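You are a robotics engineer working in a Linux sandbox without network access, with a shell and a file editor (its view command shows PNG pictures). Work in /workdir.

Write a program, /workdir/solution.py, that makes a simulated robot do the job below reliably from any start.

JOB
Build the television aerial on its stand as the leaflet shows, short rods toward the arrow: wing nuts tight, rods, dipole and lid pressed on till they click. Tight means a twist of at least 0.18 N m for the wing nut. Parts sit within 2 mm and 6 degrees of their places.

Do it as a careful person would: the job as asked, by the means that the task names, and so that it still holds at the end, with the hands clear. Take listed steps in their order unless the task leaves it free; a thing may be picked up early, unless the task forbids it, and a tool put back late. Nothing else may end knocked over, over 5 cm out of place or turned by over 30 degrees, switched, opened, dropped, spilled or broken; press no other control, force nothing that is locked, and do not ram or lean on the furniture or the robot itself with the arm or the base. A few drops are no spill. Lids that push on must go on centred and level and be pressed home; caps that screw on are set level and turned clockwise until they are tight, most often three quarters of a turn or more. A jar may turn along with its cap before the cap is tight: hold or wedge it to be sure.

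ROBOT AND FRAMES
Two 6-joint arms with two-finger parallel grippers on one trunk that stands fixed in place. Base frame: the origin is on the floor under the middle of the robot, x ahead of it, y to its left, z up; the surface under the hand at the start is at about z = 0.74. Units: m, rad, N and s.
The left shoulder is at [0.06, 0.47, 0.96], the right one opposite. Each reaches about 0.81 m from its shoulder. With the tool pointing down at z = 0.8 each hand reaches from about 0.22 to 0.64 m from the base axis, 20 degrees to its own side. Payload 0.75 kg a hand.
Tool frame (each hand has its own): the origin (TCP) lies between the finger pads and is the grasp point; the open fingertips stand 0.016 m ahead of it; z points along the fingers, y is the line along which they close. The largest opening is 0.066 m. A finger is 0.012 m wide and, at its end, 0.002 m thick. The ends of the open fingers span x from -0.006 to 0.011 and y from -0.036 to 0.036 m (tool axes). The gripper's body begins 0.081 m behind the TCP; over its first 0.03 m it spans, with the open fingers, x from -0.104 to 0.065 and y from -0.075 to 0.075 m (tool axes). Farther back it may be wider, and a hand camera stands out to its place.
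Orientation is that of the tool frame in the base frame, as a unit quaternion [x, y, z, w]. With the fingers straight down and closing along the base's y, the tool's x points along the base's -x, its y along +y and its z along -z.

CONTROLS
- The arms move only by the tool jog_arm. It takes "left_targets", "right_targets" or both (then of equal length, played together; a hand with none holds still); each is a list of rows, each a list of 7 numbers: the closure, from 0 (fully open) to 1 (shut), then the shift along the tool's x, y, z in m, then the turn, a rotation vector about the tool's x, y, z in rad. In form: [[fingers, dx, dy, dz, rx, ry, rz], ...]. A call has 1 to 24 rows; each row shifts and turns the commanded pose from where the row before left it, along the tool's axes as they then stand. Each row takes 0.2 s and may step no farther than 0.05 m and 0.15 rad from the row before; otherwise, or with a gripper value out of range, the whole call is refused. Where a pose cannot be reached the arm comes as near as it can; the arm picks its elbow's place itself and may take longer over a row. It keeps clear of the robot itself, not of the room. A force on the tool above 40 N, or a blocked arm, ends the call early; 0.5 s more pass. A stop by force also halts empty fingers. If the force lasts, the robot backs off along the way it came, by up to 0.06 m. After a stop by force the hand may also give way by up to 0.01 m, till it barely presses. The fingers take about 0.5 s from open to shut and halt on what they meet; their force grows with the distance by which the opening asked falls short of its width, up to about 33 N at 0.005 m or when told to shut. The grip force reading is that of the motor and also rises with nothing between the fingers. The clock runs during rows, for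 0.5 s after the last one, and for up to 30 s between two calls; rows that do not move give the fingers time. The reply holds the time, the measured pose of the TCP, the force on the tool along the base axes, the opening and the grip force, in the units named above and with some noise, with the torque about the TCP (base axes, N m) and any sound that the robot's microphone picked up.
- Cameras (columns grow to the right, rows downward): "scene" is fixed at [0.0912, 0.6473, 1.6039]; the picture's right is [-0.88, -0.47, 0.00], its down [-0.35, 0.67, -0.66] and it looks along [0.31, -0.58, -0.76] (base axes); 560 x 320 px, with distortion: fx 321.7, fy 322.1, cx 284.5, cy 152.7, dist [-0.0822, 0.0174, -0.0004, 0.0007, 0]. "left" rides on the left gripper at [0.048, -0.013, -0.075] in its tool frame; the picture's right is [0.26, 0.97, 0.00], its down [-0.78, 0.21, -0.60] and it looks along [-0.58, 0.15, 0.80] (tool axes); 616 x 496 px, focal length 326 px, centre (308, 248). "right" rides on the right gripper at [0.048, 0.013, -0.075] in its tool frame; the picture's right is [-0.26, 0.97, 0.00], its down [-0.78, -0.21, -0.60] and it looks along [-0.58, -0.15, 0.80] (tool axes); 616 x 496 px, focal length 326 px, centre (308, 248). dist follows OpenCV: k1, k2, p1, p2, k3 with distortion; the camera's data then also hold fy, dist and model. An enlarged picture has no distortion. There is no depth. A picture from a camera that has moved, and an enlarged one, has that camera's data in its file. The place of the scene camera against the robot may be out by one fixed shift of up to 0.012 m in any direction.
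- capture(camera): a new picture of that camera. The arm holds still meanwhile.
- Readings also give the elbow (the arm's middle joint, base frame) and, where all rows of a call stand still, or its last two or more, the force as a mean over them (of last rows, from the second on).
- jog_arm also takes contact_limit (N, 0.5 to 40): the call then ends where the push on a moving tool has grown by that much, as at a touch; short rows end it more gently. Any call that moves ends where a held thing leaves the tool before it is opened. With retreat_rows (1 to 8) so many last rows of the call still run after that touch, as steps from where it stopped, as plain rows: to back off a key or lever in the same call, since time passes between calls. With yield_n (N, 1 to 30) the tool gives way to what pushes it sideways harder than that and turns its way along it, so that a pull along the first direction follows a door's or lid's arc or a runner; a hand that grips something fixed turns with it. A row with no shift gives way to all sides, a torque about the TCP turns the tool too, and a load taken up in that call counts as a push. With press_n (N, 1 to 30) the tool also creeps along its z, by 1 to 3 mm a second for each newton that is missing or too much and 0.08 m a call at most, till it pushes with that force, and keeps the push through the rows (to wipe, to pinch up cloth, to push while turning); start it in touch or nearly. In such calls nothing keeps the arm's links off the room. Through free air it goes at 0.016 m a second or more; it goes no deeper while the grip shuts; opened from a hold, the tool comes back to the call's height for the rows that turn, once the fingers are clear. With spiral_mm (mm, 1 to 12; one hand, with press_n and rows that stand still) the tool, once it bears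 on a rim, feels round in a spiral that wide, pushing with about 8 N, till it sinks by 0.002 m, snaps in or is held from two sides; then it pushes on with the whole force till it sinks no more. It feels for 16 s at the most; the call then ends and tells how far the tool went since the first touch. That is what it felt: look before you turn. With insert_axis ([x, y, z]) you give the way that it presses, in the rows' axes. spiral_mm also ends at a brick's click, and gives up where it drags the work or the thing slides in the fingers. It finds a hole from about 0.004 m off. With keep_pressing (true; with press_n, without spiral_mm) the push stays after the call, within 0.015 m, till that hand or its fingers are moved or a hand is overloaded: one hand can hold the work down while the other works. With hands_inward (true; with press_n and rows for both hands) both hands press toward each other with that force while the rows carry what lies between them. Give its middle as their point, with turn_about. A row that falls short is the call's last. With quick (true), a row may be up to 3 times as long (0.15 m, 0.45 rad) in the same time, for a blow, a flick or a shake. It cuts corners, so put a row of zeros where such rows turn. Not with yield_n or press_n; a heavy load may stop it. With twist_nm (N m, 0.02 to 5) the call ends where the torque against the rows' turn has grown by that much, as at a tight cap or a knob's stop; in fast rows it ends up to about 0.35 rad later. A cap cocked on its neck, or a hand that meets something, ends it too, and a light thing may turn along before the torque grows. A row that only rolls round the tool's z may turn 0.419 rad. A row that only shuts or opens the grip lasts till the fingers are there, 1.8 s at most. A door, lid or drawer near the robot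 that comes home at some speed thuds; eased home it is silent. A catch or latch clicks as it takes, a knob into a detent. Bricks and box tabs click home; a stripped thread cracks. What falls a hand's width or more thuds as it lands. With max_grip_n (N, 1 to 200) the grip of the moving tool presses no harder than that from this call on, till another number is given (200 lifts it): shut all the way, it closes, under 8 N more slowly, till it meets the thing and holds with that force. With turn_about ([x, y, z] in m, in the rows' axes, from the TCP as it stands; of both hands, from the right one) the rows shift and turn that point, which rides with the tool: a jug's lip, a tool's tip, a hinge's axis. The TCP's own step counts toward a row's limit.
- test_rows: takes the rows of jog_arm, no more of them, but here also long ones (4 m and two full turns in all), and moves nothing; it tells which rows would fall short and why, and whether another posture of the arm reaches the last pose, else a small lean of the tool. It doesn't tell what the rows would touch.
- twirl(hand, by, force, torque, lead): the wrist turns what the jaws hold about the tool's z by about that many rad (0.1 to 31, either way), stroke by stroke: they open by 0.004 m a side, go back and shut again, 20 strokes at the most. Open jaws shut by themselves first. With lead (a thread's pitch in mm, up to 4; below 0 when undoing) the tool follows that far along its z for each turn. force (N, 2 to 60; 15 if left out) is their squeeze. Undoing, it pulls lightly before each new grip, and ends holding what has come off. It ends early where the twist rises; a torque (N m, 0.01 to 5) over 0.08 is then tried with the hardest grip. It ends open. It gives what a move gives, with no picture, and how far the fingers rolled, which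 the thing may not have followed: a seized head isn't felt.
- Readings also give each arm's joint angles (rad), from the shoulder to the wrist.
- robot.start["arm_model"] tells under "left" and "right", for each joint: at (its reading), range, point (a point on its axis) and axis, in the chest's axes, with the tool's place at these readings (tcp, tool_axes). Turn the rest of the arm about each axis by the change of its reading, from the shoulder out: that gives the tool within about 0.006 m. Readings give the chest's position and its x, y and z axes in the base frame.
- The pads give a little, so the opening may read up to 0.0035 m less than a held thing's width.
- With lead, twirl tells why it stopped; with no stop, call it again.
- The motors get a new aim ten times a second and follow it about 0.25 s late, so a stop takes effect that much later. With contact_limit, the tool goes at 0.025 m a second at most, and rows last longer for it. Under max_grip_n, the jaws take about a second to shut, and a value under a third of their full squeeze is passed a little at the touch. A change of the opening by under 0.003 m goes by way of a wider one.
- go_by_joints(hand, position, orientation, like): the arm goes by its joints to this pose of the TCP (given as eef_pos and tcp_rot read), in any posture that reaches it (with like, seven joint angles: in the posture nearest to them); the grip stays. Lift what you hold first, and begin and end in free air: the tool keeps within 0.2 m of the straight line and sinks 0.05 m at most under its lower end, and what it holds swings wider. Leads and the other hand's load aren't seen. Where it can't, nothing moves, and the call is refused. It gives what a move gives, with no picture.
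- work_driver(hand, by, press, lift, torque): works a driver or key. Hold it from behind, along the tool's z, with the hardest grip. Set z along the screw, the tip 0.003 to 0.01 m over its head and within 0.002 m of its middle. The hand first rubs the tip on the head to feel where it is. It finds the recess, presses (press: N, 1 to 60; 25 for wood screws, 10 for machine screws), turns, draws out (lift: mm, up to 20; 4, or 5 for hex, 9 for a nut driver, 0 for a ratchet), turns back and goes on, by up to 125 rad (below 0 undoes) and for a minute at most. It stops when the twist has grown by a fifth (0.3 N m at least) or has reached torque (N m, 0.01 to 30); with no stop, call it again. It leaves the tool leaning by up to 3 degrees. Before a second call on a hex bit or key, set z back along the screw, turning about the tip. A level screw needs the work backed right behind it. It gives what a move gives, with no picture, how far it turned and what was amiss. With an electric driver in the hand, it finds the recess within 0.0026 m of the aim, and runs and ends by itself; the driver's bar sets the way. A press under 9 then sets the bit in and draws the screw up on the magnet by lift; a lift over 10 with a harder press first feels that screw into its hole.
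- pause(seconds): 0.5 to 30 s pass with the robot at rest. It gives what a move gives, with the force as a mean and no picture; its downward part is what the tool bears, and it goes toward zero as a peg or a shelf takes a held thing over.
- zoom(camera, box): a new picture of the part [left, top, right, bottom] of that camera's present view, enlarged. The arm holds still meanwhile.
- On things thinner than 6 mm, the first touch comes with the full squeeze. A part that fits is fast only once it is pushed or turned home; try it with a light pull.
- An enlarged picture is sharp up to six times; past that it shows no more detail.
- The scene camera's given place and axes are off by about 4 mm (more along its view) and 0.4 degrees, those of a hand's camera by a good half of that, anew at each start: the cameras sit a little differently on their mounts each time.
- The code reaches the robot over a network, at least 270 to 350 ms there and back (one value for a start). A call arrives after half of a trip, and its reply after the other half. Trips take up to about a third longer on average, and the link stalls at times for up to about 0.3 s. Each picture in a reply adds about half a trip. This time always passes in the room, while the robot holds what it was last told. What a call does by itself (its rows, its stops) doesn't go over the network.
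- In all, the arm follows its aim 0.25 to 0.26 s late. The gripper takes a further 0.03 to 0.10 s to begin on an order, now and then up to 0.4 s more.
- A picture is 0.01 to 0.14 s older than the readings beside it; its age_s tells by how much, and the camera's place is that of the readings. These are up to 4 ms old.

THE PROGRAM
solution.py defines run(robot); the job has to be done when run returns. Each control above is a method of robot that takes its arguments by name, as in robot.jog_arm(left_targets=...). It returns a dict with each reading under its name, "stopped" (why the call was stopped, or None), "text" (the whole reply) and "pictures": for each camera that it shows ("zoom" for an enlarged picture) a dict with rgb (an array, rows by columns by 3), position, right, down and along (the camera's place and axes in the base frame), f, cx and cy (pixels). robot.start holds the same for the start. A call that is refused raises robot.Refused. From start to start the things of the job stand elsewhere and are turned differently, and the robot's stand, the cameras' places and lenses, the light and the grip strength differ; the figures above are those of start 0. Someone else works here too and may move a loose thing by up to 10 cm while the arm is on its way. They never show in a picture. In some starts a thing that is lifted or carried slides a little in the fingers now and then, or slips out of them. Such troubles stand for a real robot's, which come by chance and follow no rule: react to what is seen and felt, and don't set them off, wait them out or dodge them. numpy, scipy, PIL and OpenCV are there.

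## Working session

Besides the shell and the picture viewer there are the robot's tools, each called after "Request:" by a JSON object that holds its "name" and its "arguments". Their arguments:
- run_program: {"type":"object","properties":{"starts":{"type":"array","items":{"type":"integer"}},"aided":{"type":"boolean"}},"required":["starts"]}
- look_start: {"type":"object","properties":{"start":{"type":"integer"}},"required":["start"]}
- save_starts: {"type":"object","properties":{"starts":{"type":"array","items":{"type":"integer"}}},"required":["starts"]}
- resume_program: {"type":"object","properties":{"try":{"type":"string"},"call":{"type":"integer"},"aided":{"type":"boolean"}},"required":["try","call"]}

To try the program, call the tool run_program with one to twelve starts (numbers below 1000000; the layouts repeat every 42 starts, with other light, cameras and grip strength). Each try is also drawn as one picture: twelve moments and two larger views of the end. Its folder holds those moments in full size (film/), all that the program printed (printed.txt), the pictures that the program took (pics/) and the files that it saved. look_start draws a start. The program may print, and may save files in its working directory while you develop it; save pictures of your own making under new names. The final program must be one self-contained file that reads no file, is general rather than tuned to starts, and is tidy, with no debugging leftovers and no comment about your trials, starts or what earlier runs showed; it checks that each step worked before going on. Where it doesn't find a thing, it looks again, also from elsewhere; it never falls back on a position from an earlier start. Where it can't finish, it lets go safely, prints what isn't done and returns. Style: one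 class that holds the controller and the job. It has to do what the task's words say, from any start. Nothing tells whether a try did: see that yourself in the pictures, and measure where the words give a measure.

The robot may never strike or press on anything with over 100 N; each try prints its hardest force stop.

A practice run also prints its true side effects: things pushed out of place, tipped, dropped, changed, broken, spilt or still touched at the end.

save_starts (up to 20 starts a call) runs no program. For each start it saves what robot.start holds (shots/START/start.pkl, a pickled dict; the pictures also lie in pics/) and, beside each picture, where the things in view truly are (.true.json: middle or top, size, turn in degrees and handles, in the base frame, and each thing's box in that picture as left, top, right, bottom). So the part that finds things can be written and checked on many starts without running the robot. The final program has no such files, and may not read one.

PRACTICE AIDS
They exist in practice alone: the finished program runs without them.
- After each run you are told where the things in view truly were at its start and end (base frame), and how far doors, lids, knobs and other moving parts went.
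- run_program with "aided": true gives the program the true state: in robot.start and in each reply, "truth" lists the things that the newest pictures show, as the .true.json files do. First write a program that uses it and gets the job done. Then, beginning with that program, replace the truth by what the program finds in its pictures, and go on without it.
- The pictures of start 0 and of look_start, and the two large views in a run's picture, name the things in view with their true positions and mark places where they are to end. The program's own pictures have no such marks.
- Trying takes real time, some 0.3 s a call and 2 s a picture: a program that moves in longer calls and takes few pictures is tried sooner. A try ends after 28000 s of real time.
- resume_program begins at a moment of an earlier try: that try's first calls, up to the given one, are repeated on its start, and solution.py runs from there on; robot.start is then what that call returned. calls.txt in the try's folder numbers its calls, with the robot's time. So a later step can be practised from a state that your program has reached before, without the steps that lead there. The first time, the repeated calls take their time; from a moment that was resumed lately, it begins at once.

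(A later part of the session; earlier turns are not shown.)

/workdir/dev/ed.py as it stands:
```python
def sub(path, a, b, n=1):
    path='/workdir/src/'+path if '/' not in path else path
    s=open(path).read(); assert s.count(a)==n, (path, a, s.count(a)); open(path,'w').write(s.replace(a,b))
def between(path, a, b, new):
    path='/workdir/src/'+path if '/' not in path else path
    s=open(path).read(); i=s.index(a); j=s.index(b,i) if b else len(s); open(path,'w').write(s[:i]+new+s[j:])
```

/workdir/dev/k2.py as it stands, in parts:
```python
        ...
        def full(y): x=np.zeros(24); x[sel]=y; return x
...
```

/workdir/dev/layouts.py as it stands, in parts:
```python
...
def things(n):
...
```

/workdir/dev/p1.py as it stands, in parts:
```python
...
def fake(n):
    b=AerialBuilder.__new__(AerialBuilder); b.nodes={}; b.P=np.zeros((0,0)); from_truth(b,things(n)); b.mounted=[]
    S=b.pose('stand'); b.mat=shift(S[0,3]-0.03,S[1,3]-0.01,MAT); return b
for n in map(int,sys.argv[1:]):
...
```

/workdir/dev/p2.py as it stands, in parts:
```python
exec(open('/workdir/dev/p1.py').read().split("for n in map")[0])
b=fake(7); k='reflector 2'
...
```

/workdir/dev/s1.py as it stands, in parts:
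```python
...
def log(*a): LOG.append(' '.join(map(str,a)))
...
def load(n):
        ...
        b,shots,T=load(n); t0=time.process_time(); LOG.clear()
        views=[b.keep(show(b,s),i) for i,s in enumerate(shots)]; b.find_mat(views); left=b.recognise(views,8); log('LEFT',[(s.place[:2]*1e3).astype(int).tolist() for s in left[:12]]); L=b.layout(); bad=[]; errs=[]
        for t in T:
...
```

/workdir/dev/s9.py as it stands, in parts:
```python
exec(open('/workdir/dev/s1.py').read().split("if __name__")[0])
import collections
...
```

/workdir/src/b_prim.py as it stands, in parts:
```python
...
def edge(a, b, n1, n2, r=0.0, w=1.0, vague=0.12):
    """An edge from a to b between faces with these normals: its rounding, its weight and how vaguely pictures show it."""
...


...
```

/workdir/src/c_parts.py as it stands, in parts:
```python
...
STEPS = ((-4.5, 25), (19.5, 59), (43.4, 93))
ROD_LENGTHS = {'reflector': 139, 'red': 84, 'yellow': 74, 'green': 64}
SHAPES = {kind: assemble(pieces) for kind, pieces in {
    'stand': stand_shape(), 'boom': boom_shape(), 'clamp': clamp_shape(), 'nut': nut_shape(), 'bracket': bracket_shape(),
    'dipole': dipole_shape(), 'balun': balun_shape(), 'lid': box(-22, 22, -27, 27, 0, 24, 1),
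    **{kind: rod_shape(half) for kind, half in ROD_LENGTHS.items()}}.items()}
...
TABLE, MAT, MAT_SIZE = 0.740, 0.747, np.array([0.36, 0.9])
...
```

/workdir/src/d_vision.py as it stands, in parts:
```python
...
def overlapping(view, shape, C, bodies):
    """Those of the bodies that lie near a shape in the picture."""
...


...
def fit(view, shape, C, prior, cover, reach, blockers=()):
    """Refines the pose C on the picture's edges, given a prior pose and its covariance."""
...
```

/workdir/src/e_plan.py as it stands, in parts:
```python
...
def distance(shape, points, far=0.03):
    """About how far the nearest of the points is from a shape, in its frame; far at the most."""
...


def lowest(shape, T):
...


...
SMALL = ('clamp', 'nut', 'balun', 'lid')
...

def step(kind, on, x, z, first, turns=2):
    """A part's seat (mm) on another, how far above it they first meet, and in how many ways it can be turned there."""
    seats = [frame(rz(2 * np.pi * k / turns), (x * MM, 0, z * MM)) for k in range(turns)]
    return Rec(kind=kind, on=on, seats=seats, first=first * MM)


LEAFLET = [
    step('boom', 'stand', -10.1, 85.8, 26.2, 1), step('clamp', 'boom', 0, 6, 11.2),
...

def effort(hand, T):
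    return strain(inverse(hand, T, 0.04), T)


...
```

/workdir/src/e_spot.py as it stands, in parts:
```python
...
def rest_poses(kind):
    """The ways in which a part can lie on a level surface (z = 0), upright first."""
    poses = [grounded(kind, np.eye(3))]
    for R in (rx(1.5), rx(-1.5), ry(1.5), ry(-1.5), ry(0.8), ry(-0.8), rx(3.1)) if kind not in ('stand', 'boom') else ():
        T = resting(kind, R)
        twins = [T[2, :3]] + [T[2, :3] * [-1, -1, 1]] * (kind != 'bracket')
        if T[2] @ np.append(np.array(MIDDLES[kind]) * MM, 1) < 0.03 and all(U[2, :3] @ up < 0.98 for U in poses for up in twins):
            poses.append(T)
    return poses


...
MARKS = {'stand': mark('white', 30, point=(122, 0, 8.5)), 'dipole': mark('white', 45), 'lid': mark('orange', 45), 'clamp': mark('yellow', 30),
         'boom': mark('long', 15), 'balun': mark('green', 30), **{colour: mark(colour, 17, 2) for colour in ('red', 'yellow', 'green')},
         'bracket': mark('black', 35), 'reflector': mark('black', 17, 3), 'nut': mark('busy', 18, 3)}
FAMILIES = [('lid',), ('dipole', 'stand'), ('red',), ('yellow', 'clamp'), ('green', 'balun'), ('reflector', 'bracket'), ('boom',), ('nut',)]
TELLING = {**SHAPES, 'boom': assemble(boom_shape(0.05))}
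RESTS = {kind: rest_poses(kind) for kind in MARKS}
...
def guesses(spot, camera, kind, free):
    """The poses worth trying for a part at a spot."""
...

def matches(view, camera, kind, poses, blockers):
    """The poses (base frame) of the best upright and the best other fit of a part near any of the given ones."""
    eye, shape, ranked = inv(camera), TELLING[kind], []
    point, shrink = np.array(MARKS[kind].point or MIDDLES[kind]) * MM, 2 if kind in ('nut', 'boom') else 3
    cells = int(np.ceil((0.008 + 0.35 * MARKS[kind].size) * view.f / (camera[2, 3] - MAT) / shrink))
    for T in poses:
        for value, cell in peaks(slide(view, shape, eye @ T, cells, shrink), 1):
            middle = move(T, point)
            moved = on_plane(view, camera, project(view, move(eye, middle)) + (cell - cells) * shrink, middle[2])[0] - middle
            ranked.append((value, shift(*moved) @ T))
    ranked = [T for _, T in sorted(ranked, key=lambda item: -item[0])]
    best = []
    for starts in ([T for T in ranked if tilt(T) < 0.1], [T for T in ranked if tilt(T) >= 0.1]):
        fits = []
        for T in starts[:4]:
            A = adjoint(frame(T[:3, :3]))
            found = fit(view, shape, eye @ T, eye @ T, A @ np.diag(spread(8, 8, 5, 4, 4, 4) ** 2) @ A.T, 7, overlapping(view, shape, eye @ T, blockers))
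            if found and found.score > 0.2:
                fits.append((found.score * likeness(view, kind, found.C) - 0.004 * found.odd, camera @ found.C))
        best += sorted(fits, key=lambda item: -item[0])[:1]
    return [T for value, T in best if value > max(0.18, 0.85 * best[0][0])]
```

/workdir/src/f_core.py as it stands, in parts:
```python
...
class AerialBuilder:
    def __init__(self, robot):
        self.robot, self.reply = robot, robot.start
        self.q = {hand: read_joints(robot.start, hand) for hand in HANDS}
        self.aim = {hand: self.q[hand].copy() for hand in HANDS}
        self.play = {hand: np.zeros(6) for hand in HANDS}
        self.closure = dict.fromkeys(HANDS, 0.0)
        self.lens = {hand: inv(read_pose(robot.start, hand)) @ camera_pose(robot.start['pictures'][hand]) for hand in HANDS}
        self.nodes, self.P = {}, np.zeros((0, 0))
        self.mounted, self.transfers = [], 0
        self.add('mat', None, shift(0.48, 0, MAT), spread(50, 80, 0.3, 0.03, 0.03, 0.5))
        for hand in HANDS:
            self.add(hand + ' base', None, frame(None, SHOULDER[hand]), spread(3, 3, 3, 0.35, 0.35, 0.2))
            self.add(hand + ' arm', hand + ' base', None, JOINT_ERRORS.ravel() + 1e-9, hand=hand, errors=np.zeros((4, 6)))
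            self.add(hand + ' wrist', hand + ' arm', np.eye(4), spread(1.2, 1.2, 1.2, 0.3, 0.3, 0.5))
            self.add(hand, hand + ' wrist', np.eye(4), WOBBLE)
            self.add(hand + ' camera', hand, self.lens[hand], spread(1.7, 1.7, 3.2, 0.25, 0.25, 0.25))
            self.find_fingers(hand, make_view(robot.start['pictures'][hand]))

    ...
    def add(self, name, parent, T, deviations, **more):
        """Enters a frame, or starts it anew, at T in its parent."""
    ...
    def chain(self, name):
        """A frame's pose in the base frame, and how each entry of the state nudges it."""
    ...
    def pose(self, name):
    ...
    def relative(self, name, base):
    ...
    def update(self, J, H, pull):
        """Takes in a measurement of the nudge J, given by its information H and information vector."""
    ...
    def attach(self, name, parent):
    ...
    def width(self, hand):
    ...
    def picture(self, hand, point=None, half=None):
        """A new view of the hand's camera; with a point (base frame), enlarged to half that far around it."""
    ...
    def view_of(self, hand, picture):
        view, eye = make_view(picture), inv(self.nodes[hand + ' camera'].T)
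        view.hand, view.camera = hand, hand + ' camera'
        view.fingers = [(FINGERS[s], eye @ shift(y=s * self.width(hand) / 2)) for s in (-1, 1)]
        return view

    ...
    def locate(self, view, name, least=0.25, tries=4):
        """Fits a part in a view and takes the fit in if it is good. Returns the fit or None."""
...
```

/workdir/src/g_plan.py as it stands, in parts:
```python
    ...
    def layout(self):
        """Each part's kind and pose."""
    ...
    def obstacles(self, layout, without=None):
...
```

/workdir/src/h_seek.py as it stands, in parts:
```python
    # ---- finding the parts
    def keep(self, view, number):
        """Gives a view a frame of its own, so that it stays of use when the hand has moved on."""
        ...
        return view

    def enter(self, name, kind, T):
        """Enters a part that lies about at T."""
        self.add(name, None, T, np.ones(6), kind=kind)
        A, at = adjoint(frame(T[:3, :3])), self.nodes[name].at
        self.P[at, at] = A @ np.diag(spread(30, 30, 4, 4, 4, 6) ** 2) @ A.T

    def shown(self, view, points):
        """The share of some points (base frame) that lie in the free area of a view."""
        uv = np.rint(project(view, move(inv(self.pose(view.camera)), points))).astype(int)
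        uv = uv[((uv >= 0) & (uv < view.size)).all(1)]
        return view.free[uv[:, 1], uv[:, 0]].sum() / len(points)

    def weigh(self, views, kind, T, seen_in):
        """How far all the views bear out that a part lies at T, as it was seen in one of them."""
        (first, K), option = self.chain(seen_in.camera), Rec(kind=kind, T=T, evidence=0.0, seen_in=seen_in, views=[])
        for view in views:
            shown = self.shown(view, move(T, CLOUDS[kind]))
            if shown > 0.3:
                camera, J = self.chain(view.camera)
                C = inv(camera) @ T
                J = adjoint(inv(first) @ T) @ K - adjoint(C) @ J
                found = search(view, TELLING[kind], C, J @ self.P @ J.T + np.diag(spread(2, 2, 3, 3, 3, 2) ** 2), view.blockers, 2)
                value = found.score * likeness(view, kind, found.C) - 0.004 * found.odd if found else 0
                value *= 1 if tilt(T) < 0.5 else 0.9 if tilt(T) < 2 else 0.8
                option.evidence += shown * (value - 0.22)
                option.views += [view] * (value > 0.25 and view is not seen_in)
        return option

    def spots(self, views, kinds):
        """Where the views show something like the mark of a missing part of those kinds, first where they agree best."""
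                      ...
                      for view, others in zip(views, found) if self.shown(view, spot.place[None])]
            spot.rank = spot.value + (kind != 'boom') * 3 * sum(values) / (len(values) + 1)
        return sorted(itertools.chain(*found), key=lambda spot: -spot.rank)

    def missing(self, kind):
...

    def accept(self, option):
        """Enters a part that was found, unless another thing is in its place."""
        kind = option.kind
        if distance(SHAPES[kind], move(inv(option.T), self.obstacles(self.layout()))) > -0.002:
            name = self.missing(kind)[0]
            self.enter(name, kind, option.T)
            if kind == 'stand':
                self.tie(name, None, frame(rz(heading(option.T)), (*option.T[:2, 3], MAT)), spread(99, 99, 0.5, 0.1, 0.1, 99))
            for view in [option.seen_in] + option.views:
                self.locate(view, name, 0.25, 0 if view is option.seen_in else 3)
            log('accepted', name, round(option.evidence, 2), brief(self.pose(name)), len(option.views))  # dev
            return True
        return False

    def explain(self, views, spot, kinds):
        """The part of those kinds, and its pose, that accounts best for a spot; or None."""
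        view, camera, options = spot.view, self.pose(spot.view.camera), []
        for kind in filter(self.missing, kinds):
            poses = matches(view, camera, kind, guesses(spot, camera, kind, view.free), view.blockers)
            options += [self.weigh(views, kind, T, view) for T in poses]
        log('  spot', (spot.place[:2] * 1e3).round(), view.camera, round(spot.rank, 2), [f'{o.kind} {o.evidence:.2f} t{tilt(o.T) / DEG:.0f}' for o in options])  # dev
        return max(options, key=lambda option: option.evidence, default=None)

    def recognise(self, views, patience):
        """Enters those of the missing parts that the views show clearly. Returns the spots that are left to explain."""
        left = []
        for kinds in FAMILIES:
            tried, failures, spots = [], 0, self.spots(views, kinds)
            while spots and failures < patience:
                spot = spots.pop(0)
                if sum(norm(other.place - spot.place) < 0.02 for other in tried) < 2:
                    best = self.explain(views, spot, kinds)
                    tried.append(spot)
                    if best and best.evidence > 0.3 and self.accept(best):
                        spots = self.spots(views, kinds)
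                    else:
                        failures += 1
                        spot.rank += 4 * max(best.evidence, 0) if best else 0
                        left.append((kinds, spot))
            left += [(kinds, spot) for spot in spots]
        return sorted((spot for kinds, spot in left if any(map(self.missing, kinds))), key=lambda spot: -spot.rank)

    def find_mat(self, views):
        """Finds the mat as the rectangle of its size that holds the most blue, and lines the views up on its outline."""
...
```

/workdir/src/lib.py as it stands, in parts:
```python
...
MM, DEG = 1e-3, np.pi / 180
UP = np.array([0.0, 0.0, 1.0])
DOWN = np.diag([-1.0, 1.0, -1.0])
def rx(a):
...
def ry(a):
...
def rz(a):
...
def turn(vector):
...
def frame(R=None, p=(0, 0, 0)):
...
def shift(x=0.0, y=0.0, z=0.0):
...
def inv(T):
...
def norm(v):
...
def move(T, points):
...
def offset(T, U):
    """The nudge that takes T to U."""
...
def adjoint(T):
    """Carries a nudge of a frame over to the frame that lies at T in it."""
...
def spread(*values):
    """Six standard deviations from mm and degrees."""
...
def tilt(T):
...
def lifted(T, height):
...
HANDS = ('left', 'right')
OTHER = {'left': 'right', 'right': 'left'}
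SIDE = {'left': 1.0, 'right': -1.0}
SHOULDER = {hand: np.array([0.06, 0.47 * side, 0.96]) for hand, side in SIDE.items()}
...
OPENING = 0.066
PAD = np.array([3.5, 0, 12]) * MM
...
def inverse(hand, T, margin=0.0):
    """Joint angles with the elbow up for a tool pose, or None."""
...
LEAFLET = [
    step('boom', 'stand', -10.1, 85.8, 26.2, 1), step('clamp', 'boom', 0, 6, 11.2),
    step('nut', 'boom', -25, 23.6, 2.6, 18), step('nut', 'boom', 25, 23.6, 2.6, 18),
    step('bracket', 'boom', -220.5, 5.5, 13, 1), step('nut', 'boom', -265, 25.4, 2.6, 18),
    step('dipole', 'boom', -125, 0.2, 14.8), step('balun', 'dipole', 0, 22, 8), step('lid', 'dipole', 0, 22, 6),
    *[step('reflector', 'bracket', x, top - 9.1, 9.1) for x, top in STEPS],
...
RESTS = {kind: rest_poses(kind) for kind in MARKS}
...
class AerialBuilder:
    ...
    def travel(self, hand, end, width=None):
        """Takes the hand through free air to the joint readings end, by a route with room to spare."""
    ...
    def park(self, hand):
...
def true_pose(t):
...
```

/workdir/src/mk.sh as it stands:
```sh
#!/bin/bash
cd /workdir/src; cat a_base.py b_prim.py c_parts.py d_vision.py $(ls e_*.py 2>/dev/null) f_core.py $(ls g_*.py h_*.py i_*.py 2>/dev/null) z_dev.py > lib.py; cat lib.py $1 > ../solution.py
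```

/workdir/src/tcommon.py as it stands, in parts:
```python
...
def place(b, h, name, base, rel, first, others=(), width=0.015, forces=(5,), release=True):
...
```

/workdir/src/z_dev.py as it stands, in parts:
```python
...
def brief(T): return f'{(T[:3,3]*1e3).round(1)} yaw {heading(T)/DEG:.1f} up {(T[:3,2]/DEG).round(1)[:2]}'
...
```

```bash
cd /workdir; grep -v ^mat tmp/s1_12.log | cut -c1-140 | head -42; for n in 0 1 10 19; do grep LEFT tmp/s1_$n.log; done; grep -B1 "accepted reflector" tmp/s1_{2,16}.log | cut -c1-150; grep clamp tmp/s1_19.log; tail -12 tmp/s1_0.log | head -8
```

```text
  spot [ 452. -173.] view 6 2.16 ['lid 1.83 t1', 'lid 1.29 t179']
accepted lid 1.83 [ 451.9 -173.2  747.1] yaw -89.2 up [-0.7  0.8] 3
  spot [440. 163.] view 2 1.71 ['stand 0.98 t2']
accepted stand 0.98 [443.3  39.6 746.9] yaw 92.8 up [ 0.1 -0. ] 4
  spot [361. -66.] view 0 1.66 ['dipole 0.26 t2', 'dipole 0.14 t175']
  spot [357. -78.] view 6 1.33 ['dipole 0.25 t2']
  spot [ 211. -453.] view 8 1.3 []
  spot [496. 557.] view 2 1.29 ['dipole 0.22 t6', 'dipole -0.04 t86']
  spot [421. 551.] view 5 1.18 ['dipole 0.21 t86']
  spot [414. 548.] view 3 1.13 ['dipole 0.23 t6', 'dipole 0.83 t90']
accepted dipole 0.83 [425.7 476.3 775. ] yaw 92.1 up [-0.7 57.2] 4
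  spot [ 517. -354.] view 6 2.12 ['red 1.35 t2', 'red 0.89 t91']
accepted red 1 1.35 [ 515.5 -352.3  747.7] yaw 91.3 up [-1.3  1.5] 3
  spot [ 345. -263.] view 10 1.93 []
  spot [ 344. -259.] view 8 1.61 ['red 0.23 t4', 'red 0.12 t94']
  spot [ 526. -306.] view 6 2.11 ['yellow 0.52 t3', 'yellow 0.30 t91']
accepted yellow 1 0.52 [ 528.  -312.3  738.7] yaw -87.3 up [-3.   0.7] 2
  spot [ 644. -447.] view 7 1.85 ['yellow 0.77 t2', 'yellow 0.35 t92', 'clamp -0.08 t3', 'clamp 0.03 t92']
accepted yellow 2 0.77 [ 644.6 -450.4  743.9] yaw -88.8 up [-0.4  2.4] 2
  spot [340. 123.] view 2 1.54 ['clamp 0.66 t12']
accepted clamp 0.66 [333.3 132.7 751.5] yaw 110.2 up [8.3 6.1] 1
  spot [ 525. -224.] view 6 2.16 ['green 0.81 t4', 'green 0.55 t90', 'balun -0.17 t112']
accepted green 1 0.81 [ 524.5 -224.9  745.5] yaw 99.3 up [-2.1  2.4] 2
  spot [ 312. -416.] view 8 1.93 ['green 0.55 t1', 'balun -0.10 t103']
accepted green 2 0.55 [ 311.2 -416.9  744.1] yaw 30.2 up [0.3 0.5] 1
  spot [ 521. -124.] view 0 1.03 ['balun 1.36 t0']
accepted balun 1.36 [ 531.1 -143.1  746.4] yaw -6.6 up [0.5 0.6] 3
  spot [530. 440.] view 4 1.91 ['reflector 0.75 t2', 'reflector 0.59 t90']
accepted reflector 1 0.75 [535.  440.5 744.2] yaw -87.7 up [0.2 0.7] 4
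  spot [481. 517.] view 1 1.67 ['reflector 0.47 t2', 'reflector 0.49 t89', 'bracket -0.64 t98']
accepted reflector 2 0.49 [479.9 512.7 754.9] yaw 94.3 up [-3.8 56.9] 3
  spot [357. 322.] view 1 1.6 ['bracket 0.25 t3']
  spot [353. 335.] view 4 1.55 []
  spot [353. 312.] view 4 1.52 ['bracket -0.23 t8']
  spot [351. 284.] view 4 1.41 ['bracket -0.12 t6', 'bracket -0.10 t137']
  spot [283. 349.] view 2 1.39 []
  spot [353. 259.] view 4 1.36 ['bracket 0.33 t1']
accepted bracket 0.33 [353.5 283.9 748. ] yaw -89.7 up [0.5 0.1] 2
  spot [283. 349.] view 2 1.39 []
  spot [712. 728.] view 5 1.25 []
  spot [ 323. -385.] view 8 1.21 []
  spot [605. 159.] view 1 1.43 []
LEFT [[408, 439], [407, 439], [708, 7], [327, 389], [324, 343], [330, 398], [730, -276], [329, 358], [319, 357], [771, -117], [741, -337], [769, -173]]
LEFT [[335, 466], [316, 464], [414, -447], [399, -436], [297, 353], [345, 465], [360, 466], [577, 572], [348, 476], [572, -444], [568, -438], [659, 642]]
LEFT [[284, 63], [310, 443], [321, 398], [322, 436], [280, 148], [287, 155], [243, 87], [310, 393], [274, 47], [272, 39], [283, 68], [286, 57]]
LEFT [[298, 188], [294, 210], [643, 675], [503, 565], [638, 708], [509, 572], [493, 764], [493, 649], [483, 603], [478, 594], [547, 619], [480, 701]]
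tmp/s1_2.log-  spot [446. 444.] view 4 2.01 ['reflector 0.91 t1', 'reflector 0.57 t92']
tmp/s1_2.log:accepted reflector 1 0.91 [446.9 441.5 743.4] yaw -89.8 up [-0.4 -0.6] 4
--
tmp/s1_2.log-  spot [466. 526.] view 5 1.86 ['reflector 0.72 t4', 'reflector 0.40 t175']
tmp/s1_2.log:accepted reflector 2 0.72 [466.8 527.8 741.4] yaw -83.6 up [ 0.2 -1.7] 3
--
tmp/s1_2.log-  spot [411. 574.] view 5 1.55 ['reflector 0.81 t7', 'reflector 0.87 t86']
tmp/s1_2.log:accepted reflector 3 0.87 [408.5 565.6 750.8] yaw 91.4 up [-0.8 57.2] 3
--
tmp/s1_16.log-  spot [496. 285.] view 3 1.93 ['reflector 1.30 t1', 'reflector 0.39 t179']
tmp/s1_16.log:accepted reflector 1 1.3 [495.9 284.8 744.6] yaw -90.0 up [0.9 2. ] 4
tmp/s1_16.log-  spot [445. 247.] view 4 1.88 ['reflector 1.05 t0', 'reflector 0.31 t91']
tmp/s1_16.log:accepted reflector 2 1.05 [443.8 250.  742.9] yaw -86.8 up [0.5 1.4] 3
tmp/s1_16.log-  spot [497. 332.] view 4 1.82 ['reflector 0.59 t3', 'reflector 0.69 t87']
tmp/s1_16.log:accepted reflector 3 0.69 [498.  316.9 760.3] yaw 88.3 up [-1.9 57.2] 3
  spot [ 570. -309.] view 7 2.2 ['yellow 1.37 t5', 'yellow 0.50 t91', 'clamp -0.11 t101']
  spot [ 453. -426.] view 8 2.16 ['yellow 1.16 t3', 'yellow 0.83 t92', 'clamp -0.02 t83']
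  spot [504. 565.] view 3 1.44 ['clamp -0.32 t5', 'clamp -0.44 t100']
  spot [644. 676.] view 5 1.36 ['clamp 0.04 t4', 'clamp 0.05 t96']
  spot [298. 189.] view 2 1.32 ['clamp 0.10 t13']
  spot [638. 709.] view 5 1.22 ['clamp 0.05 t4']
  spot [295. 211.] view 2 1.19 ['clamp 0.10 t13']
  spot [493. 650.] view 5 0.79 ['clamp -0.22 t91']
accepted nut 1 0.74 [582.5 251.  744.9] yaw 31.6 up [-1.1  2.2] 5
  spot [408. 439.] view 3 1.73 ['nut -0.13 t92']
  spot [640. 108.] view 0 1.67 ['nut 0.50 t1']
accepted nut 2 0.5 [647.3 108.9 744.2] yaw 107.3 up [-2.1  0.3] 2
  spot [408. 439.] view 3 1.73 ['nut -0.46 t2', 'nut 0.10 t91']
  spot [708.   8.] view 7 1.41 ['nut -0.06 t2']
  spot [328. 389.] view 5 1.4 ['nut -0.18 t91']
  spot [324. 343.] view 1 1.39 ['nut -0.16 t3']
```

```bash
cd /workdir; rm tmp/a.png; python - <<'E'
import cv2,numpy as np
t=lambda n,k: cv2.imread(f'tmp/s1_{n}.jpg')[496*(k//4):496*(k//4+1),616*(k%4):616*(k%4+1)]
cv2.imwrite('tmp/a.png',np.vstack([np.hstack([t(12,k) for k in (0,4,6)]),np.hstack([t(19,2),t(0,4),t(1,4)])]))
E
```

```text
(no output)
```

View /workdir/tmp/a.png

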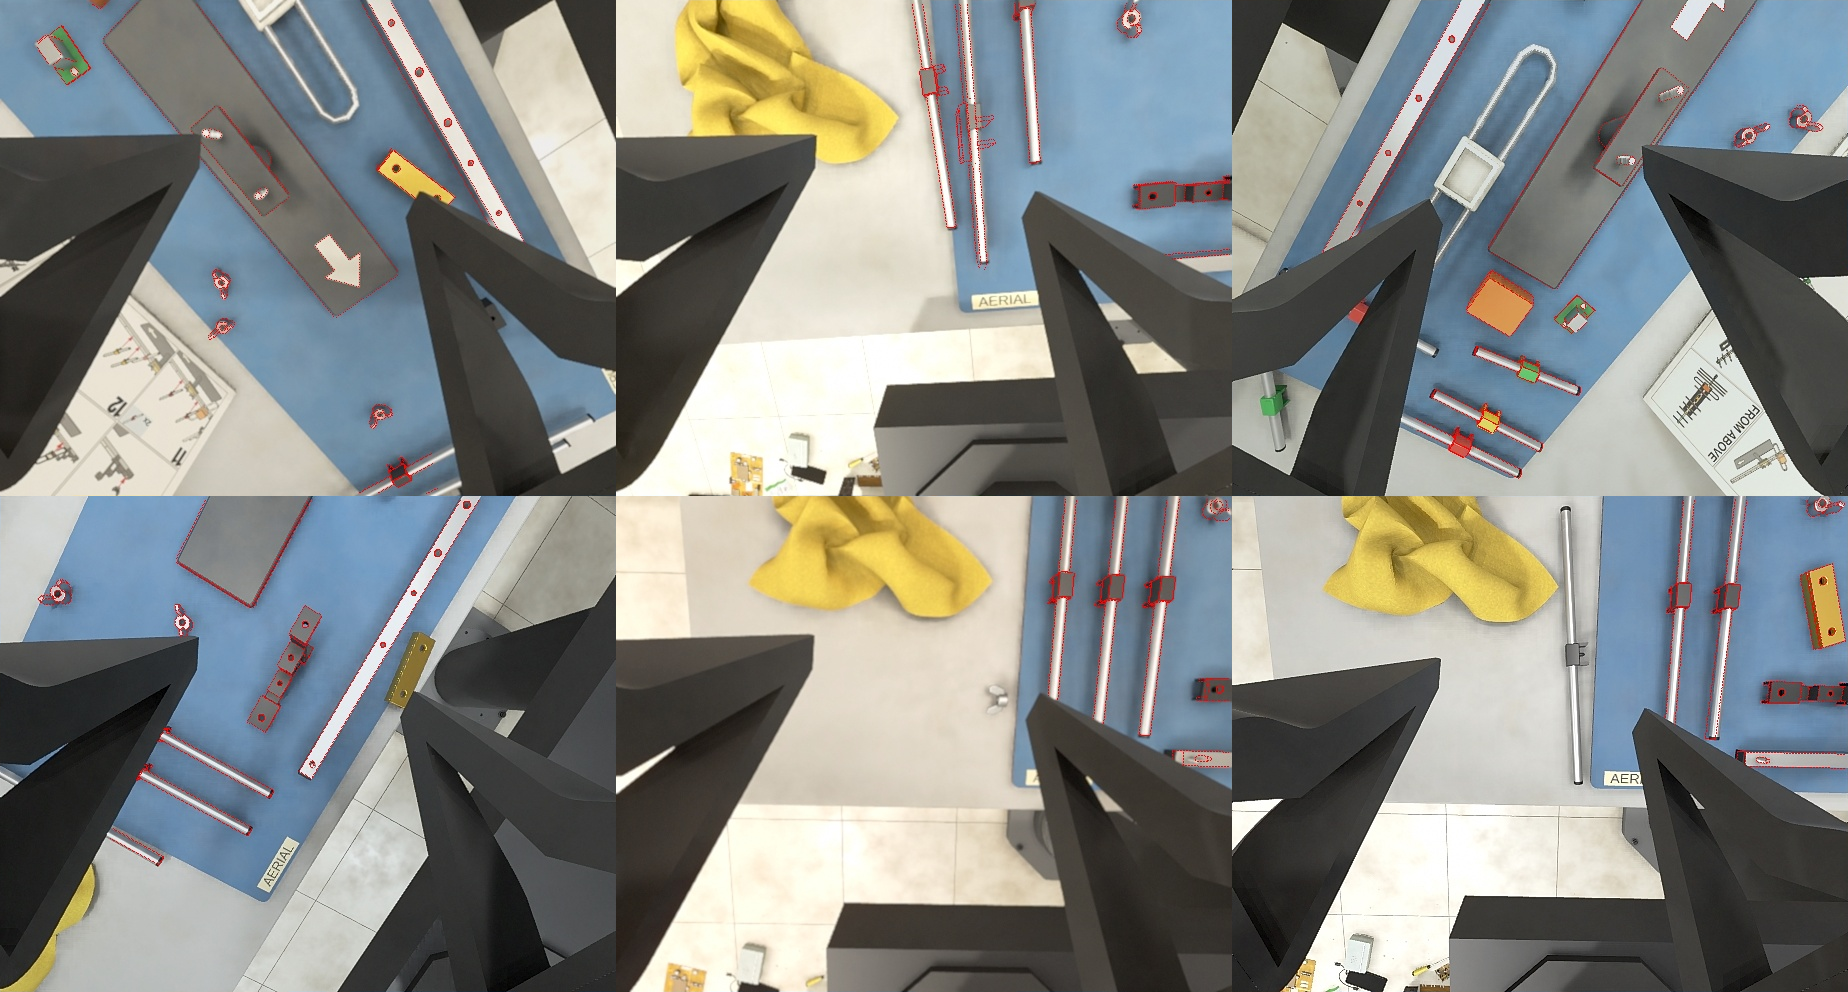

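```bash
cd /workdir; export OMP_NUM_THREADS=1 OPENBLAS_NUM_THREADS=1; grep -B1 "accepted green" tmp/s1_9.log | cut -c1-150; grep "reflector" tmp/s1_1.log | cut -c1-150 | head -20; python - <<'E'
exec(open('/workdir/src/lib.py').read())
for k,R in RESTS.items(): print(k,[(T[2,:3].round(2).tolist(),round(T[2,3]*1e3)) for T in R])
E
```

```text
  spot [ 328. -447.] view 8 2.06 ['green 0.44 t1', 'green 0.44 t88', 'balun -0.17 t7', 'balun -0.28 t107']
accepted green 1 0.44 [ 326.2 -441.5  744.5] yaw -94.1 up [ -2.2 -57.2] 3
  spot [ 623. -273.] view 9 2.05 ['green 1.00 t1', 'green 0.70 t179', 'balun -0.22 t109']
accepted green 2 1.0 [ 624.2 -272.9  731.2] yaw -10.8 up [-1.2  0.2] 3
  spot [500. 343.] view 0 1.92 ['reflector 1.14 t1', 'reflector 0.43 t90']
accepted reflector 1 1.14 [497.3 341.2 747. ] yaw 88.7 up [-0.6 -0.8] 3
  spot [498. 391.] view 0 1.9 ['reflector 1.11 t1', 'reflector 0.42 t90']
accepted reflector 2 1.11 [497.4 387.8 747.3] yaw 89.6 up [ 0.1 -0.2] 3
  spot [317. 465.] view 2 1.52 ['reflector -0.57 t0']
  spot [ 414. -447.] view 11 1.52 ['reflector -0.41 t4', 'reflector -0.19 t90']
  spot [ 399. -436.] view 8 1.47 ['reflector -0.35 t178']
  spot [298. 353.] view 1 1.43 ['reflector -0.29 t1']
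  spot [346. 466.] view 2 1.41 ['reflector -0.01 t4', 'reflector -0.17 t177']
  spot [360. 467.] view 3 1.37 ['reflector -0.30 t2']
stand [([0.0, 0.0, 1.0], 0)]
dipole [([0.0, 0.0, 1.0], 0), ([-1.0, 0.0, 0.07], 21), ([-0.0, 0.0, -1.0], 28)]
lid [([0.0, 0.0, 1.0], 0), ([0.0, 1.0, -0.0], 27), ([-1.0, 0.0, -0.0], 22), ([-0.0, 0.0, -1.0], 24)]
clamp [([0.0, 0.0, 1.0], 0), ([0.0, 1.0, -0.0], 11), ([0.0, -0.0, -1.0], 12)]
boom [([0.0, 0.0, 1.0], 0)]
balun [([0.0, 0.0, 1.0], 2), ([0.0, 0.91, -0.41], 18), ([-0.95, 0.0, -0.31], 14), ([-0.0, 0.0, -1.0], 20)]
red [([0.0, 0.0, 1.0], 0), ([-1.0, 0.0, -0.0], 7), ([-0.0, 0.0, -1.0], 23)]
yellow [([0.0, 0.0, 1.0], 0), ([-1.0, 0.0, -0.0], 7), ([-0.0, 0.0, -1.0], 23)]
green [([0.0, 0.0, 1.0], 0), ([-1.0, 0.0, -0.0], 7), ([-0.0, 0.0, -1.0], 23)]
bracket [([0.0, 0.0, 1.0], 0), ([-0.0, 1.0, -0.04], 12), ([-0.0, -1.0, -0.04], 12), ([0.68, 0.0, -0.74], 47)]
reflector [([0.0, 0.0, 1.0], 0), ([-1.0, 0.0, -0.0], 7), ([-0.0, 0.0, -1.0], 23)]
nut [([0.0, 0.0, 1.0], 0), ([-0.25, 0.97, -0.0], 7), ([0.0, 0.04, -1.0], 19)]
```

```bash
cd /workdir; cat src/t8.py; for r in 016_start2 019_start2 020_start2 021_start2 022_start2 023_start2 023_start5; do echo "== $r"; grep -E "stroke|reply" runs/$r/log.txt | cut -c1-200 | (head -3; echo ...; tail -3); done
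```

```text
exec(open('/workdir/src/tcommon.py').read())
def wiggle(b, h, radius=0.0015, n=8, sink=0.0):
    J = np.diag([1, 1, 1, 0.01, 0.01, 0.01]) @ adjoint(shift(*PAD)) @ jacobian(h, b.q[h]); R = b.pose(h)[:3, :3]
    path = []
    for k in range(n + 1):
        a = 2 * np.pi * k / (n - 1); d = np.array([np.cos(a), np.sin(a), 0]) * radius * (k < n) - UP * sink * min(1, (k + 1) / 3)
        path.append(b.q[h] + np.insert(np.linalg.lstsq(np.delete(J, 1, 1), np.r_[R.T @ d, 0, 0, 0], rcond=None)[0], 1, 0))
    b.follow(h, path)

def frozen(b, h, path, limit=0.03):
    turns = np.array(path)[:, 1] - b.q[h][1]
    if np.abs(turns).max() > limit: return path
    out = []
    for q, amount in zip(path, turns):
        J = np.diag([1, 1, 1, 0.01, 0.01, 0.01]) @ adjoint(shift(*PAD)) @ jacobian(h, q)
        out.append(q + amount * np.insert(np.linalg.lstsq(np.delete(J, 1, 1), J[:, 1], rcond=None)[0], 1, -1))
    return out
def stroke(b, h, A, G, a0, a1, z0, z1, closure=None, **o):
    n = int(np.ceil(abs(a1 - a0) / 0.145)); at = lambda s: A @ frame(rz(a0 + s * (a1 - a0)), (0, 0, z0 + s * (z1 - z0))) @ G
    path = [b.joints_for(h, at(k / n)) for k in range(1, n + 1)]
    path = frozen(b, h, path); path[0] = b.q[h] + np.clip(path[0] - b.q[h], -0.1, 0.1)
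    ok = b.follow(h, path, closure, **o); log('   off', mm(offset(at(1), b.pose(h))))
    return ok

def run(robot):
    b = start(robot); h = 'left'; nut = 'nut 2'
    T = lambda: show_truth(b, h, 'nut', 'stand', above=0.8)
    for k in range(14):
        a = b.aim[h] - [0, 0, 0, 0, 0, 0.03 if k < 6 else 0.2]
        b.call('jog_arm', **b.rows(h, [(a + b.aim[h]) / 2, a, a, a, a])); state(b, h, f'turn {k} roll {b.q[h][5]:.3f}'); T()
        if b.reply['stopped']: break
== 016_start2
[94] stroke 0 True F [6.1, -5.1, 2.0] M [0.14, 0.27, 0.02] w 0.0301 33.4 lag [ 5.  8. -0.  2.  0.  9.] tool [455.6 148.7 878.8]
[100] stroke 1 True F [1.3, -1.5, 1.1] M [-0.09, -0.02, 0.01] w 0.0003 25.9 lag [-0. 11.  8.  5. -9.  1.] tool [453.1 150.  873.9]
[107] stroke 2 True F [-5.7, 4.3, -0.4] M [-0.09, -0.13, -0.01] w 0.0001 20.5 lag [ 2.  5. 11.  3. -2.  1.] tool [460.3 170.5 879. ]
...
== 019_start2
...
== 020_start2
...
== 021_start2
...
== 022_start2
...
== 023_start2
...
== 023_start5
...grep: runs/021_start2/log.txt: No such file or directory
grep: runs/022_start2/log.txt: No such file or directory
grep: runs/023_start2/log.txt: No such file or directory
grep: runs/023_start5/log.txt: No such file or directory
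```

```bash
cd /workdir; export OMP_NUM_THREADS=1 OPENBLAS_NUM_THREADS=1; cat > dev/n1.py <<'E'
exec(open('/workdir/dev/layouts.py').read().split("if __name__")[0])
for n in range(20):
    S=[true_pose(t)[1] for t in things(n) if 'stand' in t['name']][0]; B=S@LEAFLET[0].seats[0]; out=[]
    for x in (-25,25,-265):
        p=move(B,np.array([x,0,24])*MM); best=[]
        for h in HANDS:
            d=p-SHOULDER[h]; az=math.atan2(d[1],d[0])
            ok=[l for l in range(0,50) if (q:=inverse(h,frame(rz(az)@ry(-l*DEG)@DOWN,p)@shift(*-PAD),0.02)) is not None and q[2]>0.62]
            best.append(ok[0] if ok else 99)
        out.append(min(best))
    print(n,S[:2,3].round(3),out,end=' | ')
E
python dev/n1.py
```

```text
0 [ 0.51 -0.03] [18, 11, 0] | 1 [0.51 0.01] [10, 20, 0] | 2 [0.46 0.12] [0, 0, 0] | 3 [0.46 0.01] [1, 11, 0] | 4 [0.51 0.07] [2, 10, 0] | 5 [0.46 0.01] [1, 11, 0] | 6 [0.51 0.07] [0, 8, 0] | 7 [0.51 0.08] [0, 8, 0] | 8 [0.51 0.07] [2, 10, 0] | 9 [0.46 0.01] [1, 11, 0] | 10 [0.51 0.01] [10, 20, 0] | 11 [0.46 0.12] [0, 0, 0] | 12 [0.44 0.04] [8, 0, 0] | 13 [0.45 0.12] [0, 0, 0] | 14 [ 0.51 -0.04] [20, 10, 0] | 15 [ 0.48 -0.01] [12, 8, 0] | 16 [ 0.51 -0.09] [10, 2, 0] | 17 [0.46 0.12] [0, 0, 0] | 18 [0.51 0.01] [10, 20, 0] | 19 [0.51 0.07] [2, 10, 0] | 
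```

```bash
cd /workdir; export OMP_NUM_THREADS=1 OPENBLAS_NUM_THREADS=1; python - <<'E'
exec(open('/workdir/dev/ed.py').read())
sub('e_spot.py',"fit(view, shape, eye @ T, eye @ T, A @ np.diag(spread(8, 8, 5, 4, 4, 4) ** 2) @ A.T, 7, overlapping(view, shape, eye @ T, blockers))",
 "fit(view, shape, eye @ T, eye @ T, lying_doubt(kind, T, 8), 7, overlapping(view, shape, eye @ T, blockers))")
sub('e_spot.py',"            A = adjoint(frame(T[:3, :3]))\n","")
sub('e_spot.py',"def matches(",'''def lying_doubt(kind, T, sideways):
    """The covariance of a part that lies about at T, give or take some mm sideways. A small foot may lean on the mat's edge."""
    A, leaning = adjoint(frame(T[:3, :3])), 9 if kind in SMALL or kind in ROD_LENGTHS else 3
    return A @ np.diag(spread(sideways, sideways, 5, leaning, leaning, 5) ** 2) @ A.T


def matches(''')
sub('e_spot.py',"for R in (rx(1.5), rx(-1.5), ry(1.5), ry(-1.5), ry(0.8), ry(-0.8), rx(3.1)) if kind not in ('stand', 'boom') else ():",
 "for R in {'stand': (), 'boom': (), 'dipole': (rx(3.1),)}.get(kind, (rx(1.5), rx(-1.5), ry(1.5), ry(-1.5), ry(0.8), ry(-0.8), rx(3.1))):")
between('h_seek.py','    def enter(','    def shown(','''    def enter(self, name, kind, T):
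        """Enters a part that lies about at T."""
        self.add(name, None, T, np.ones(6), kind=kind)
        self.P[self.nodes[name].at, self.nodes[name].at] = lying_doubt(kind, T, 30)

    def forget(self, name):
        self.lost_at = self.pose(name)[:3, 3]
        self.attach(name, None)
        self.nodes[name].kind = None

    def ground(self, name):
        """Takes in that a part lies flat, if its foot is clearly on the mat or clearly beside it."""
        kind, T = self.nodes[name].kind, self.pose(name)
        rest = max(RESTS[kind], key=lambda U: U[2, :3] @ T[2, :3])
        flat = frame(turn(np.cross(T[:3, :3] @ rest[2, :3], UP)) @ T[:3, :3], T[:3, 3])
        corners = move(inv(self.pose('mat')) @ flat, SHAPES[kind].corners)
        beyond = (np.abs(corners[corners[:, 2] < corners[:, 2].min() + 0.003, :2]) - MAT_SIZE / 2).max(1)
        if rest[2, :3] @ T[2, :3] > 0.99 and (beyond.max() < -0.006 or beyond.min() > 0.006):
            height = (MAT if beyond.max() < 0 else TABLE) - lowest(SHAPES[kind], flat)
            if abs(height) < 0.005:
                D, J = self.relative(name, None)
                A = adjoint(inv(frame(D[:3, :3])))
                H = A.T @ np.diag(1 / spread(1e3, 1e3, 0.6, 0.4, 0.4, 1e3) ** 2) @ A
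                self.update(J, H, H @ offset(D, lifted(flat, height)))

''')
sub('h_seek.py',"seen_in=seen_in, views=[])","seen_in=seen_in, views=[], close=False)")
sub('h_seek.py',"                option.evidence += shown * (value - 0.22)\n","                option.evidence += shown * (value - 0.22) * (2 if view.close else 1)\n                option.close |= view.close\n")
between('h_seek.py','    def keep(','    def enter(','''    def keep(self, view, number, close=False):
        """Gives a view a frame of its own, so that it stays of use when the hand has moved on."""
        self.add(f'view {number}', view.camera, np.eye(4), np.full(6, 1e-6))
        view.camera, view.close = f'view {number}', close
        self.attach(view.camera, None)
        return view

''')
between('h_seek.py','    def accept(','    def find_mat(','''    def accept(self, option):
        """Enters a part that was found, unless another thing is in its place or it turns out to float or to be sunk."""
        kind, name = option.kind, self.missing(option.kind)[0]
        if distance(SHAPES[kind], move(inv(option.T), self.obstacles(self.layout()))) < -0.002:
            return False
        self.enter(name, kind, option.T)
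        for view in [option.seen_in] + option.views:
            self.locate(view, name, 0.25, 0 if view is option.seen_in else 3)
        log('accepted', name, round(option.evidence, 2), brief(self.pose(name)), len(option.views), 'low', round(lowest(SHAPES[kind], self.pose(name)) * 1e3))  # dev
        if not option.close and not TABLE - 0.007 < lowest(SHAPES[kind], self.pose(name)) < MAT + 0.007:
            self.nodes[name].kind = None
            return False
        self.ground(name)
        return True

    def explain(self, views, spot, kinds):
        """The part of those kinds, and its pose, that accounts best for a spot, and whether that is beyond doubt; or None."""
        view, camera, options = spot.view, self.pose(spot.view.camera), []
        for kind in filter(self.missing, kinds):
            poses = matches(view, camera, kind, guesses(spot, camera, kind, view.free), view.blockers)
            options += [self.weigh(views, kind, T, view) for T in poses]
        log('  spot', (spot.place[:2] * 1e3).round(), view.camera, round(spot.rank, 2), [f'{o.kind} {o.evidence:.2f} t{tilt(o.T) / DEG:.0f}' for o in options])  # dev
        if not options:
            return None
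        best, *rivals = sorted(options, key=lambda option: -option.evidence)
        plain = tilt(best.T) < 0.5 and all(rival.evidence < 0.8 * best.evidence for rival in rivals)
        best.sure = best.evidence > 0.3 and (plain or best.close)
        return best

    def recognise(self, views, patience, only=None):
        """Enters those of the missing parts that the views show clearly, or only those that catch the eye in some of them.

        Returns the spots that are left to explain, the most promising first."""
        left = []
        for kinds in FAMILIES:
            tried, failures, spots = [], 0, self.spots(views, kinds, only)
            while spots and failures < patience:
                spot = spots.pop(0)
                if sum(norm(other.place - spot.place) < 0.02 for other in tried) < 2:
                    best = self.explain(views, spot, kinds)
                    tried.append(spot)
                    if best and best.sure and self.accept(best):
                        spots = self.spots(views, kinds, only)
                    else:
                        failures += 1
                        spot.rank += 4 * max(best.evidence, 0) if best else 0
                        left.append(spot)
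            left += spots
        return sorted(left, key=lambda spot: -spot.rank)

    def lacking(self):
        return [name for kind in MARKS for name in self.missing(kind)]

    def look_down(self, views, point, reach, hands=None):
        """Adds to the views one of a point from about that far, from a side that it has not been seen from."""
        cameras = [self.pose(view.camera) for view in views]
        avoid = [T[:3, 2] for T in cameras if norm(T[:3, 3] + reach * T[:3, 2] - point) < 0.09]
        for hand in hands or HANDS[::1 if point[1] > 0 else -1]:
            if not self.load(hand):
                self.park(OTHER[hand])
                lookout = self.lookout(hand, point, reach, avoid)
                if lookout:
                    self.travel(hand, lookout.q, OPENING)
                    views.append(self.keep(self.picture(hand), len(views), reach < 0.26))
                    return

    def survey(self, views):
        for hand in HANDS:
            for x, y in SURVEY:
                self.look_down(views, np.array([x, y * SIDE[hand], MAT]), 0.34, [hand])

    def examine(self, views, spots, count):
        """Takes a close look at the most promising of the spots, until nothing is missing."""
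        seen = []
        for spot in spots:
            if len(seen) < count and any(map(self.missing, spot.kinds)) and all(norm(spot.place - place) > 0.05 for place in seen):
                seen.append(spot.place)
                before = len(views)
                for _ in range(2):
                    self.look_down(views, spot.place, 0.2)
                self.recognise(views, 3, views[before:])

    def seek(self):
        """Looks for the missing parts: near the place where one was lost, then all over the table, then once more from other sides."""
        views = []
        if self.lost_at is not None:
            for _ in range(2):
                self.look_down(views, np.append(self.lost_at[:2], MAT), 0.3)
            self.examine(views, self.recognise(views, 6), 2)
        for _ in range(2):
            if self.lacking():
                self.survey(views)
                if not self.layout():
                    self.find_mat(views)
                self.dump_views(views)  # dev
                self.examine(views, self.recognise(views, 10), 8)
        self.lost_at = None

''')
sub('h_seek.py',"def spots(self, views, kinds):","def spots(self, views, kinds, only=None):")
sub('h_seek.py',"            spot.rank = spot.value","            spot.kinds, spot.rank = kinds, spot.value")
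sub('h_seek.py',"        return sorted(itertools.chain(*found), key=lambda spot: -spot.rank)","        wanted = [spot for spot in itertools.chain(*found) if only is None or any(spot.view is view for view in only)]\n        return sorted(wanted, key=lambda spot: -spot.rank)")
sub('e_spot.py',"TELLING =","SURVEY = ((0.4, 0.05), (0.57, 0.1), (0.38, 0.28), (0.58, 0.32), (0.4, 0.52), (0.6, 0.52))\nTELLING =")
sub('f_core.py',"self.mounted, self.transfers = [], 0","self.steps, self.mounted, self.transfers, self.lost_at = list(LEAFLET), [], 0, None")
s=open('src/g_plan.py').read(); open('src/g_plan.py','w').write(s.replace('LEAFLET','self.steps'))
sub('e_plan.py','''def step(kind, on, x, z, first, turns=2):''','''def leaflet_step(kind, on, x, z, first, turns=2):''')
between('e_plan.py','LEAFLET = [','def effort(','''LEAFLET = [leaflet_step(*entry) for entry in (
    ('boom', 'stand', -10.1, 85.8, 26.2, 1), ('clamp', 'boom', 0, 6, 11.2), ('nut', 'boom', -25, 23.6, 2.6, 18), ('nut', 'boom', 25, 23.6, 2.6, 18),
    ('bracket', 'boom', -220.5, 5.5, 13, 1), ('nut', 'boom', -265, 25.4, 2.6, 18),
    ('dipole', 'boom', -125, 0.2, 14.8), ('balun', 'dipole', 0, 22, 8), ('lid', 'dipole', 0, 22, 6),
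    *[('reflector', 'bracket', x, top - 9.1, 9.1) for x, top in STEPS],
    *[(kind, 'boom', x, 5.9, 9.1) for kind, places in (('red', (-68, 70)), ('yellow', (125, 180)), ('green', (235, 290))) for x in places])]


''')
open('src/z_dev.py','a').write('''
def dump_views(self, views):
    pickle.dump(dict(shots=[dict(rgb=v.rgb, f=v.f, c=v.c, hand=v.hand, q=v.q, width=v.width, close=v.close, truth=[]) for v in views], start=self.robot.start), open('survey.pkl', 'wb'))
AerialBuilder.dump_views = dump_views
''')
sub('f_core.py',"        view.fingers = [","        view.q, view.width = self.q[hand].copy(), self.width(hand)  # dev\n        view.fingers = [")
sub('/workdir/dev/s1.py',"b.recognise(views,8)","b.recognise(views,10)")
sub('/workdir/dev/s1.py',"for s in left[:12]]","for s in [s for s in left if any(map(b.missing,s.kinds))][:12]]")
sub('/workdir/dev/p1.py',"b.mounted=[]","b.mounted=[]; b.steps=list(LEAFLET)")
sub('/workdir/dev/p1.py',"b.mat=shift(S[0,3]-0.03,S[1,3]-0.01,MAT)","b.add('mat',None,shift(S[0,3]-0.035,S[1,3],MAT),spread(1,1,1,1,1,1))")
E
bash dev/s1all.sh; grep LEFT tmp/s1_*.log | grep -v "\[\]" | cut -c1-120
```

```text
0 63s found 18 doubt [2.  2.6] err 6.2 max 11.8 ['nut [0.391, 0.447] t90: d273 y31 t1'] ['nut 3'] [-35.   1.]
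1 53s found 17 doubt [2.1 2.5] err 2.4 max 3.4 ['reflector [0.44, 0.486] t90: d116 y3 t0', 'red [0.547, -0.448] t0: d208 y37 t1', 'yellow [0.631, -0.347] t0: d7 y0 t13'] ['red 2', 'reflector 3'] [-35.   0.]
2 54s found 19 doubt [1.9 2.1] err 2.4 max 5.6 ['clamp [0.337, 0.207] t0: d13 y1 t13'] [] [-34.   1.]
6 47s found 19 doubt [2.  2.4] err 2.1 max 9.5 [] [] [-35.   1.]
7 62s found 17 doubt [2.6 2.3] err 8.0 max 10.6 ['nut [0.542, 0.537] t90: d111 y83 t2', 'reflector [0.599, 0.207] t0: d219 y83 t1'] ['reflector 3', 'nut 3'] [-34. -15.]
9 57s found 18 doubt [2.9 2.2] err 3.8 max 6.4 ['yellow [0.34, -0.358] t0: d7 y1 t14', 'green [0.627, -0.269] t180: d7 y0 t2'] ['green 2'] [-34.   0.]
10 61s found 17 doubt [2.3 2.2] err 4.4 max 10.6 ['nut [0.286, 0.152] t42: d330 y82 t1', 'nut [0.276, 0.06] t90: d362 y11 t1'] ['nut 2', 'nut 3'] [-35.   0.]
12 51s found 17 doubt [2.3 2.4] err 6.1 max 10.5 ['clamp [0.334, 0.131] t0: d5 y2 t10', 'reflector [0.481, 0.523] t0: d53 y4 t0', 'red [0.34, -0.261] t0: d195 y1 t1'] ['red 2', 'reflector 3'] [-18.  28.]
13 63s found 17 doubt [2.  2.3] err 3.1 max 15.6 ['nut [0.481, 0.584] t14: d245 y68 t0', 'yellow [0.331, -0.249] t0: d296 y6 t1'] ['yellow 2', 'nut 3'] [-35.   1.]
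14 47s found 19 doubt [2.1 2.5] err 5.8 max 7.3 [] [] [-34.   0.]
16 51s found 19 doubt [2.2 2. ] err 5.4 max 9.6 [] [] [-35.   1.]
19 57s found 18 doubt [1.9 2.1] err 2.0 max 4.1 ['clamp [0.295, 0.205] t20: d9000 y81 t0'] ['clamp'] [-35.   1.]
tmp/s1_0.log:LEFT [[405, 440], [404, 440], [705, 6], [325, 388], [320, 345], [326, 408], [768, -117], [738, -337], [726,
tmp/s1_1.log:LEFT [[549, -446], [548, -448], [334, 466], [359, 466], [316, 464], [412, -450], [397, -437], [298, 351], [
tmp/s1_10.log:LEFT [[283, 66], [308, 446], [318, 411], [318, 447], [274, 50], [317, 403], [279, 152], [241, 90], [286, 1
tmp/s1_12.log:LEFT [[476, 530], [475, 530], [351, 326], [352, 262], [340, -258], [341, -262], [351, 337], [352, 315], [2
tmp/s1_13.log:LEFT [[330, -251], [330, -249], [525, 37], [251, 537], [253, 547], [572, -15], [572, -15], [254, 498], [57
tmp/s1_19.log:LEFT [[300, 188], [297, 210], [640, 709], [646, 676], [505, 565], [511, 572], [496, 764], [495, 650], [485
tmp/s1_7.log:LEFT [[598, 217], [597, 216], [536, 532], [536, 533], [315, 493], [314, 451], [308, 462], [403, 252], [406,
tmp/s1_9.log:LEFT [[334, -453], [327, -452]]
```

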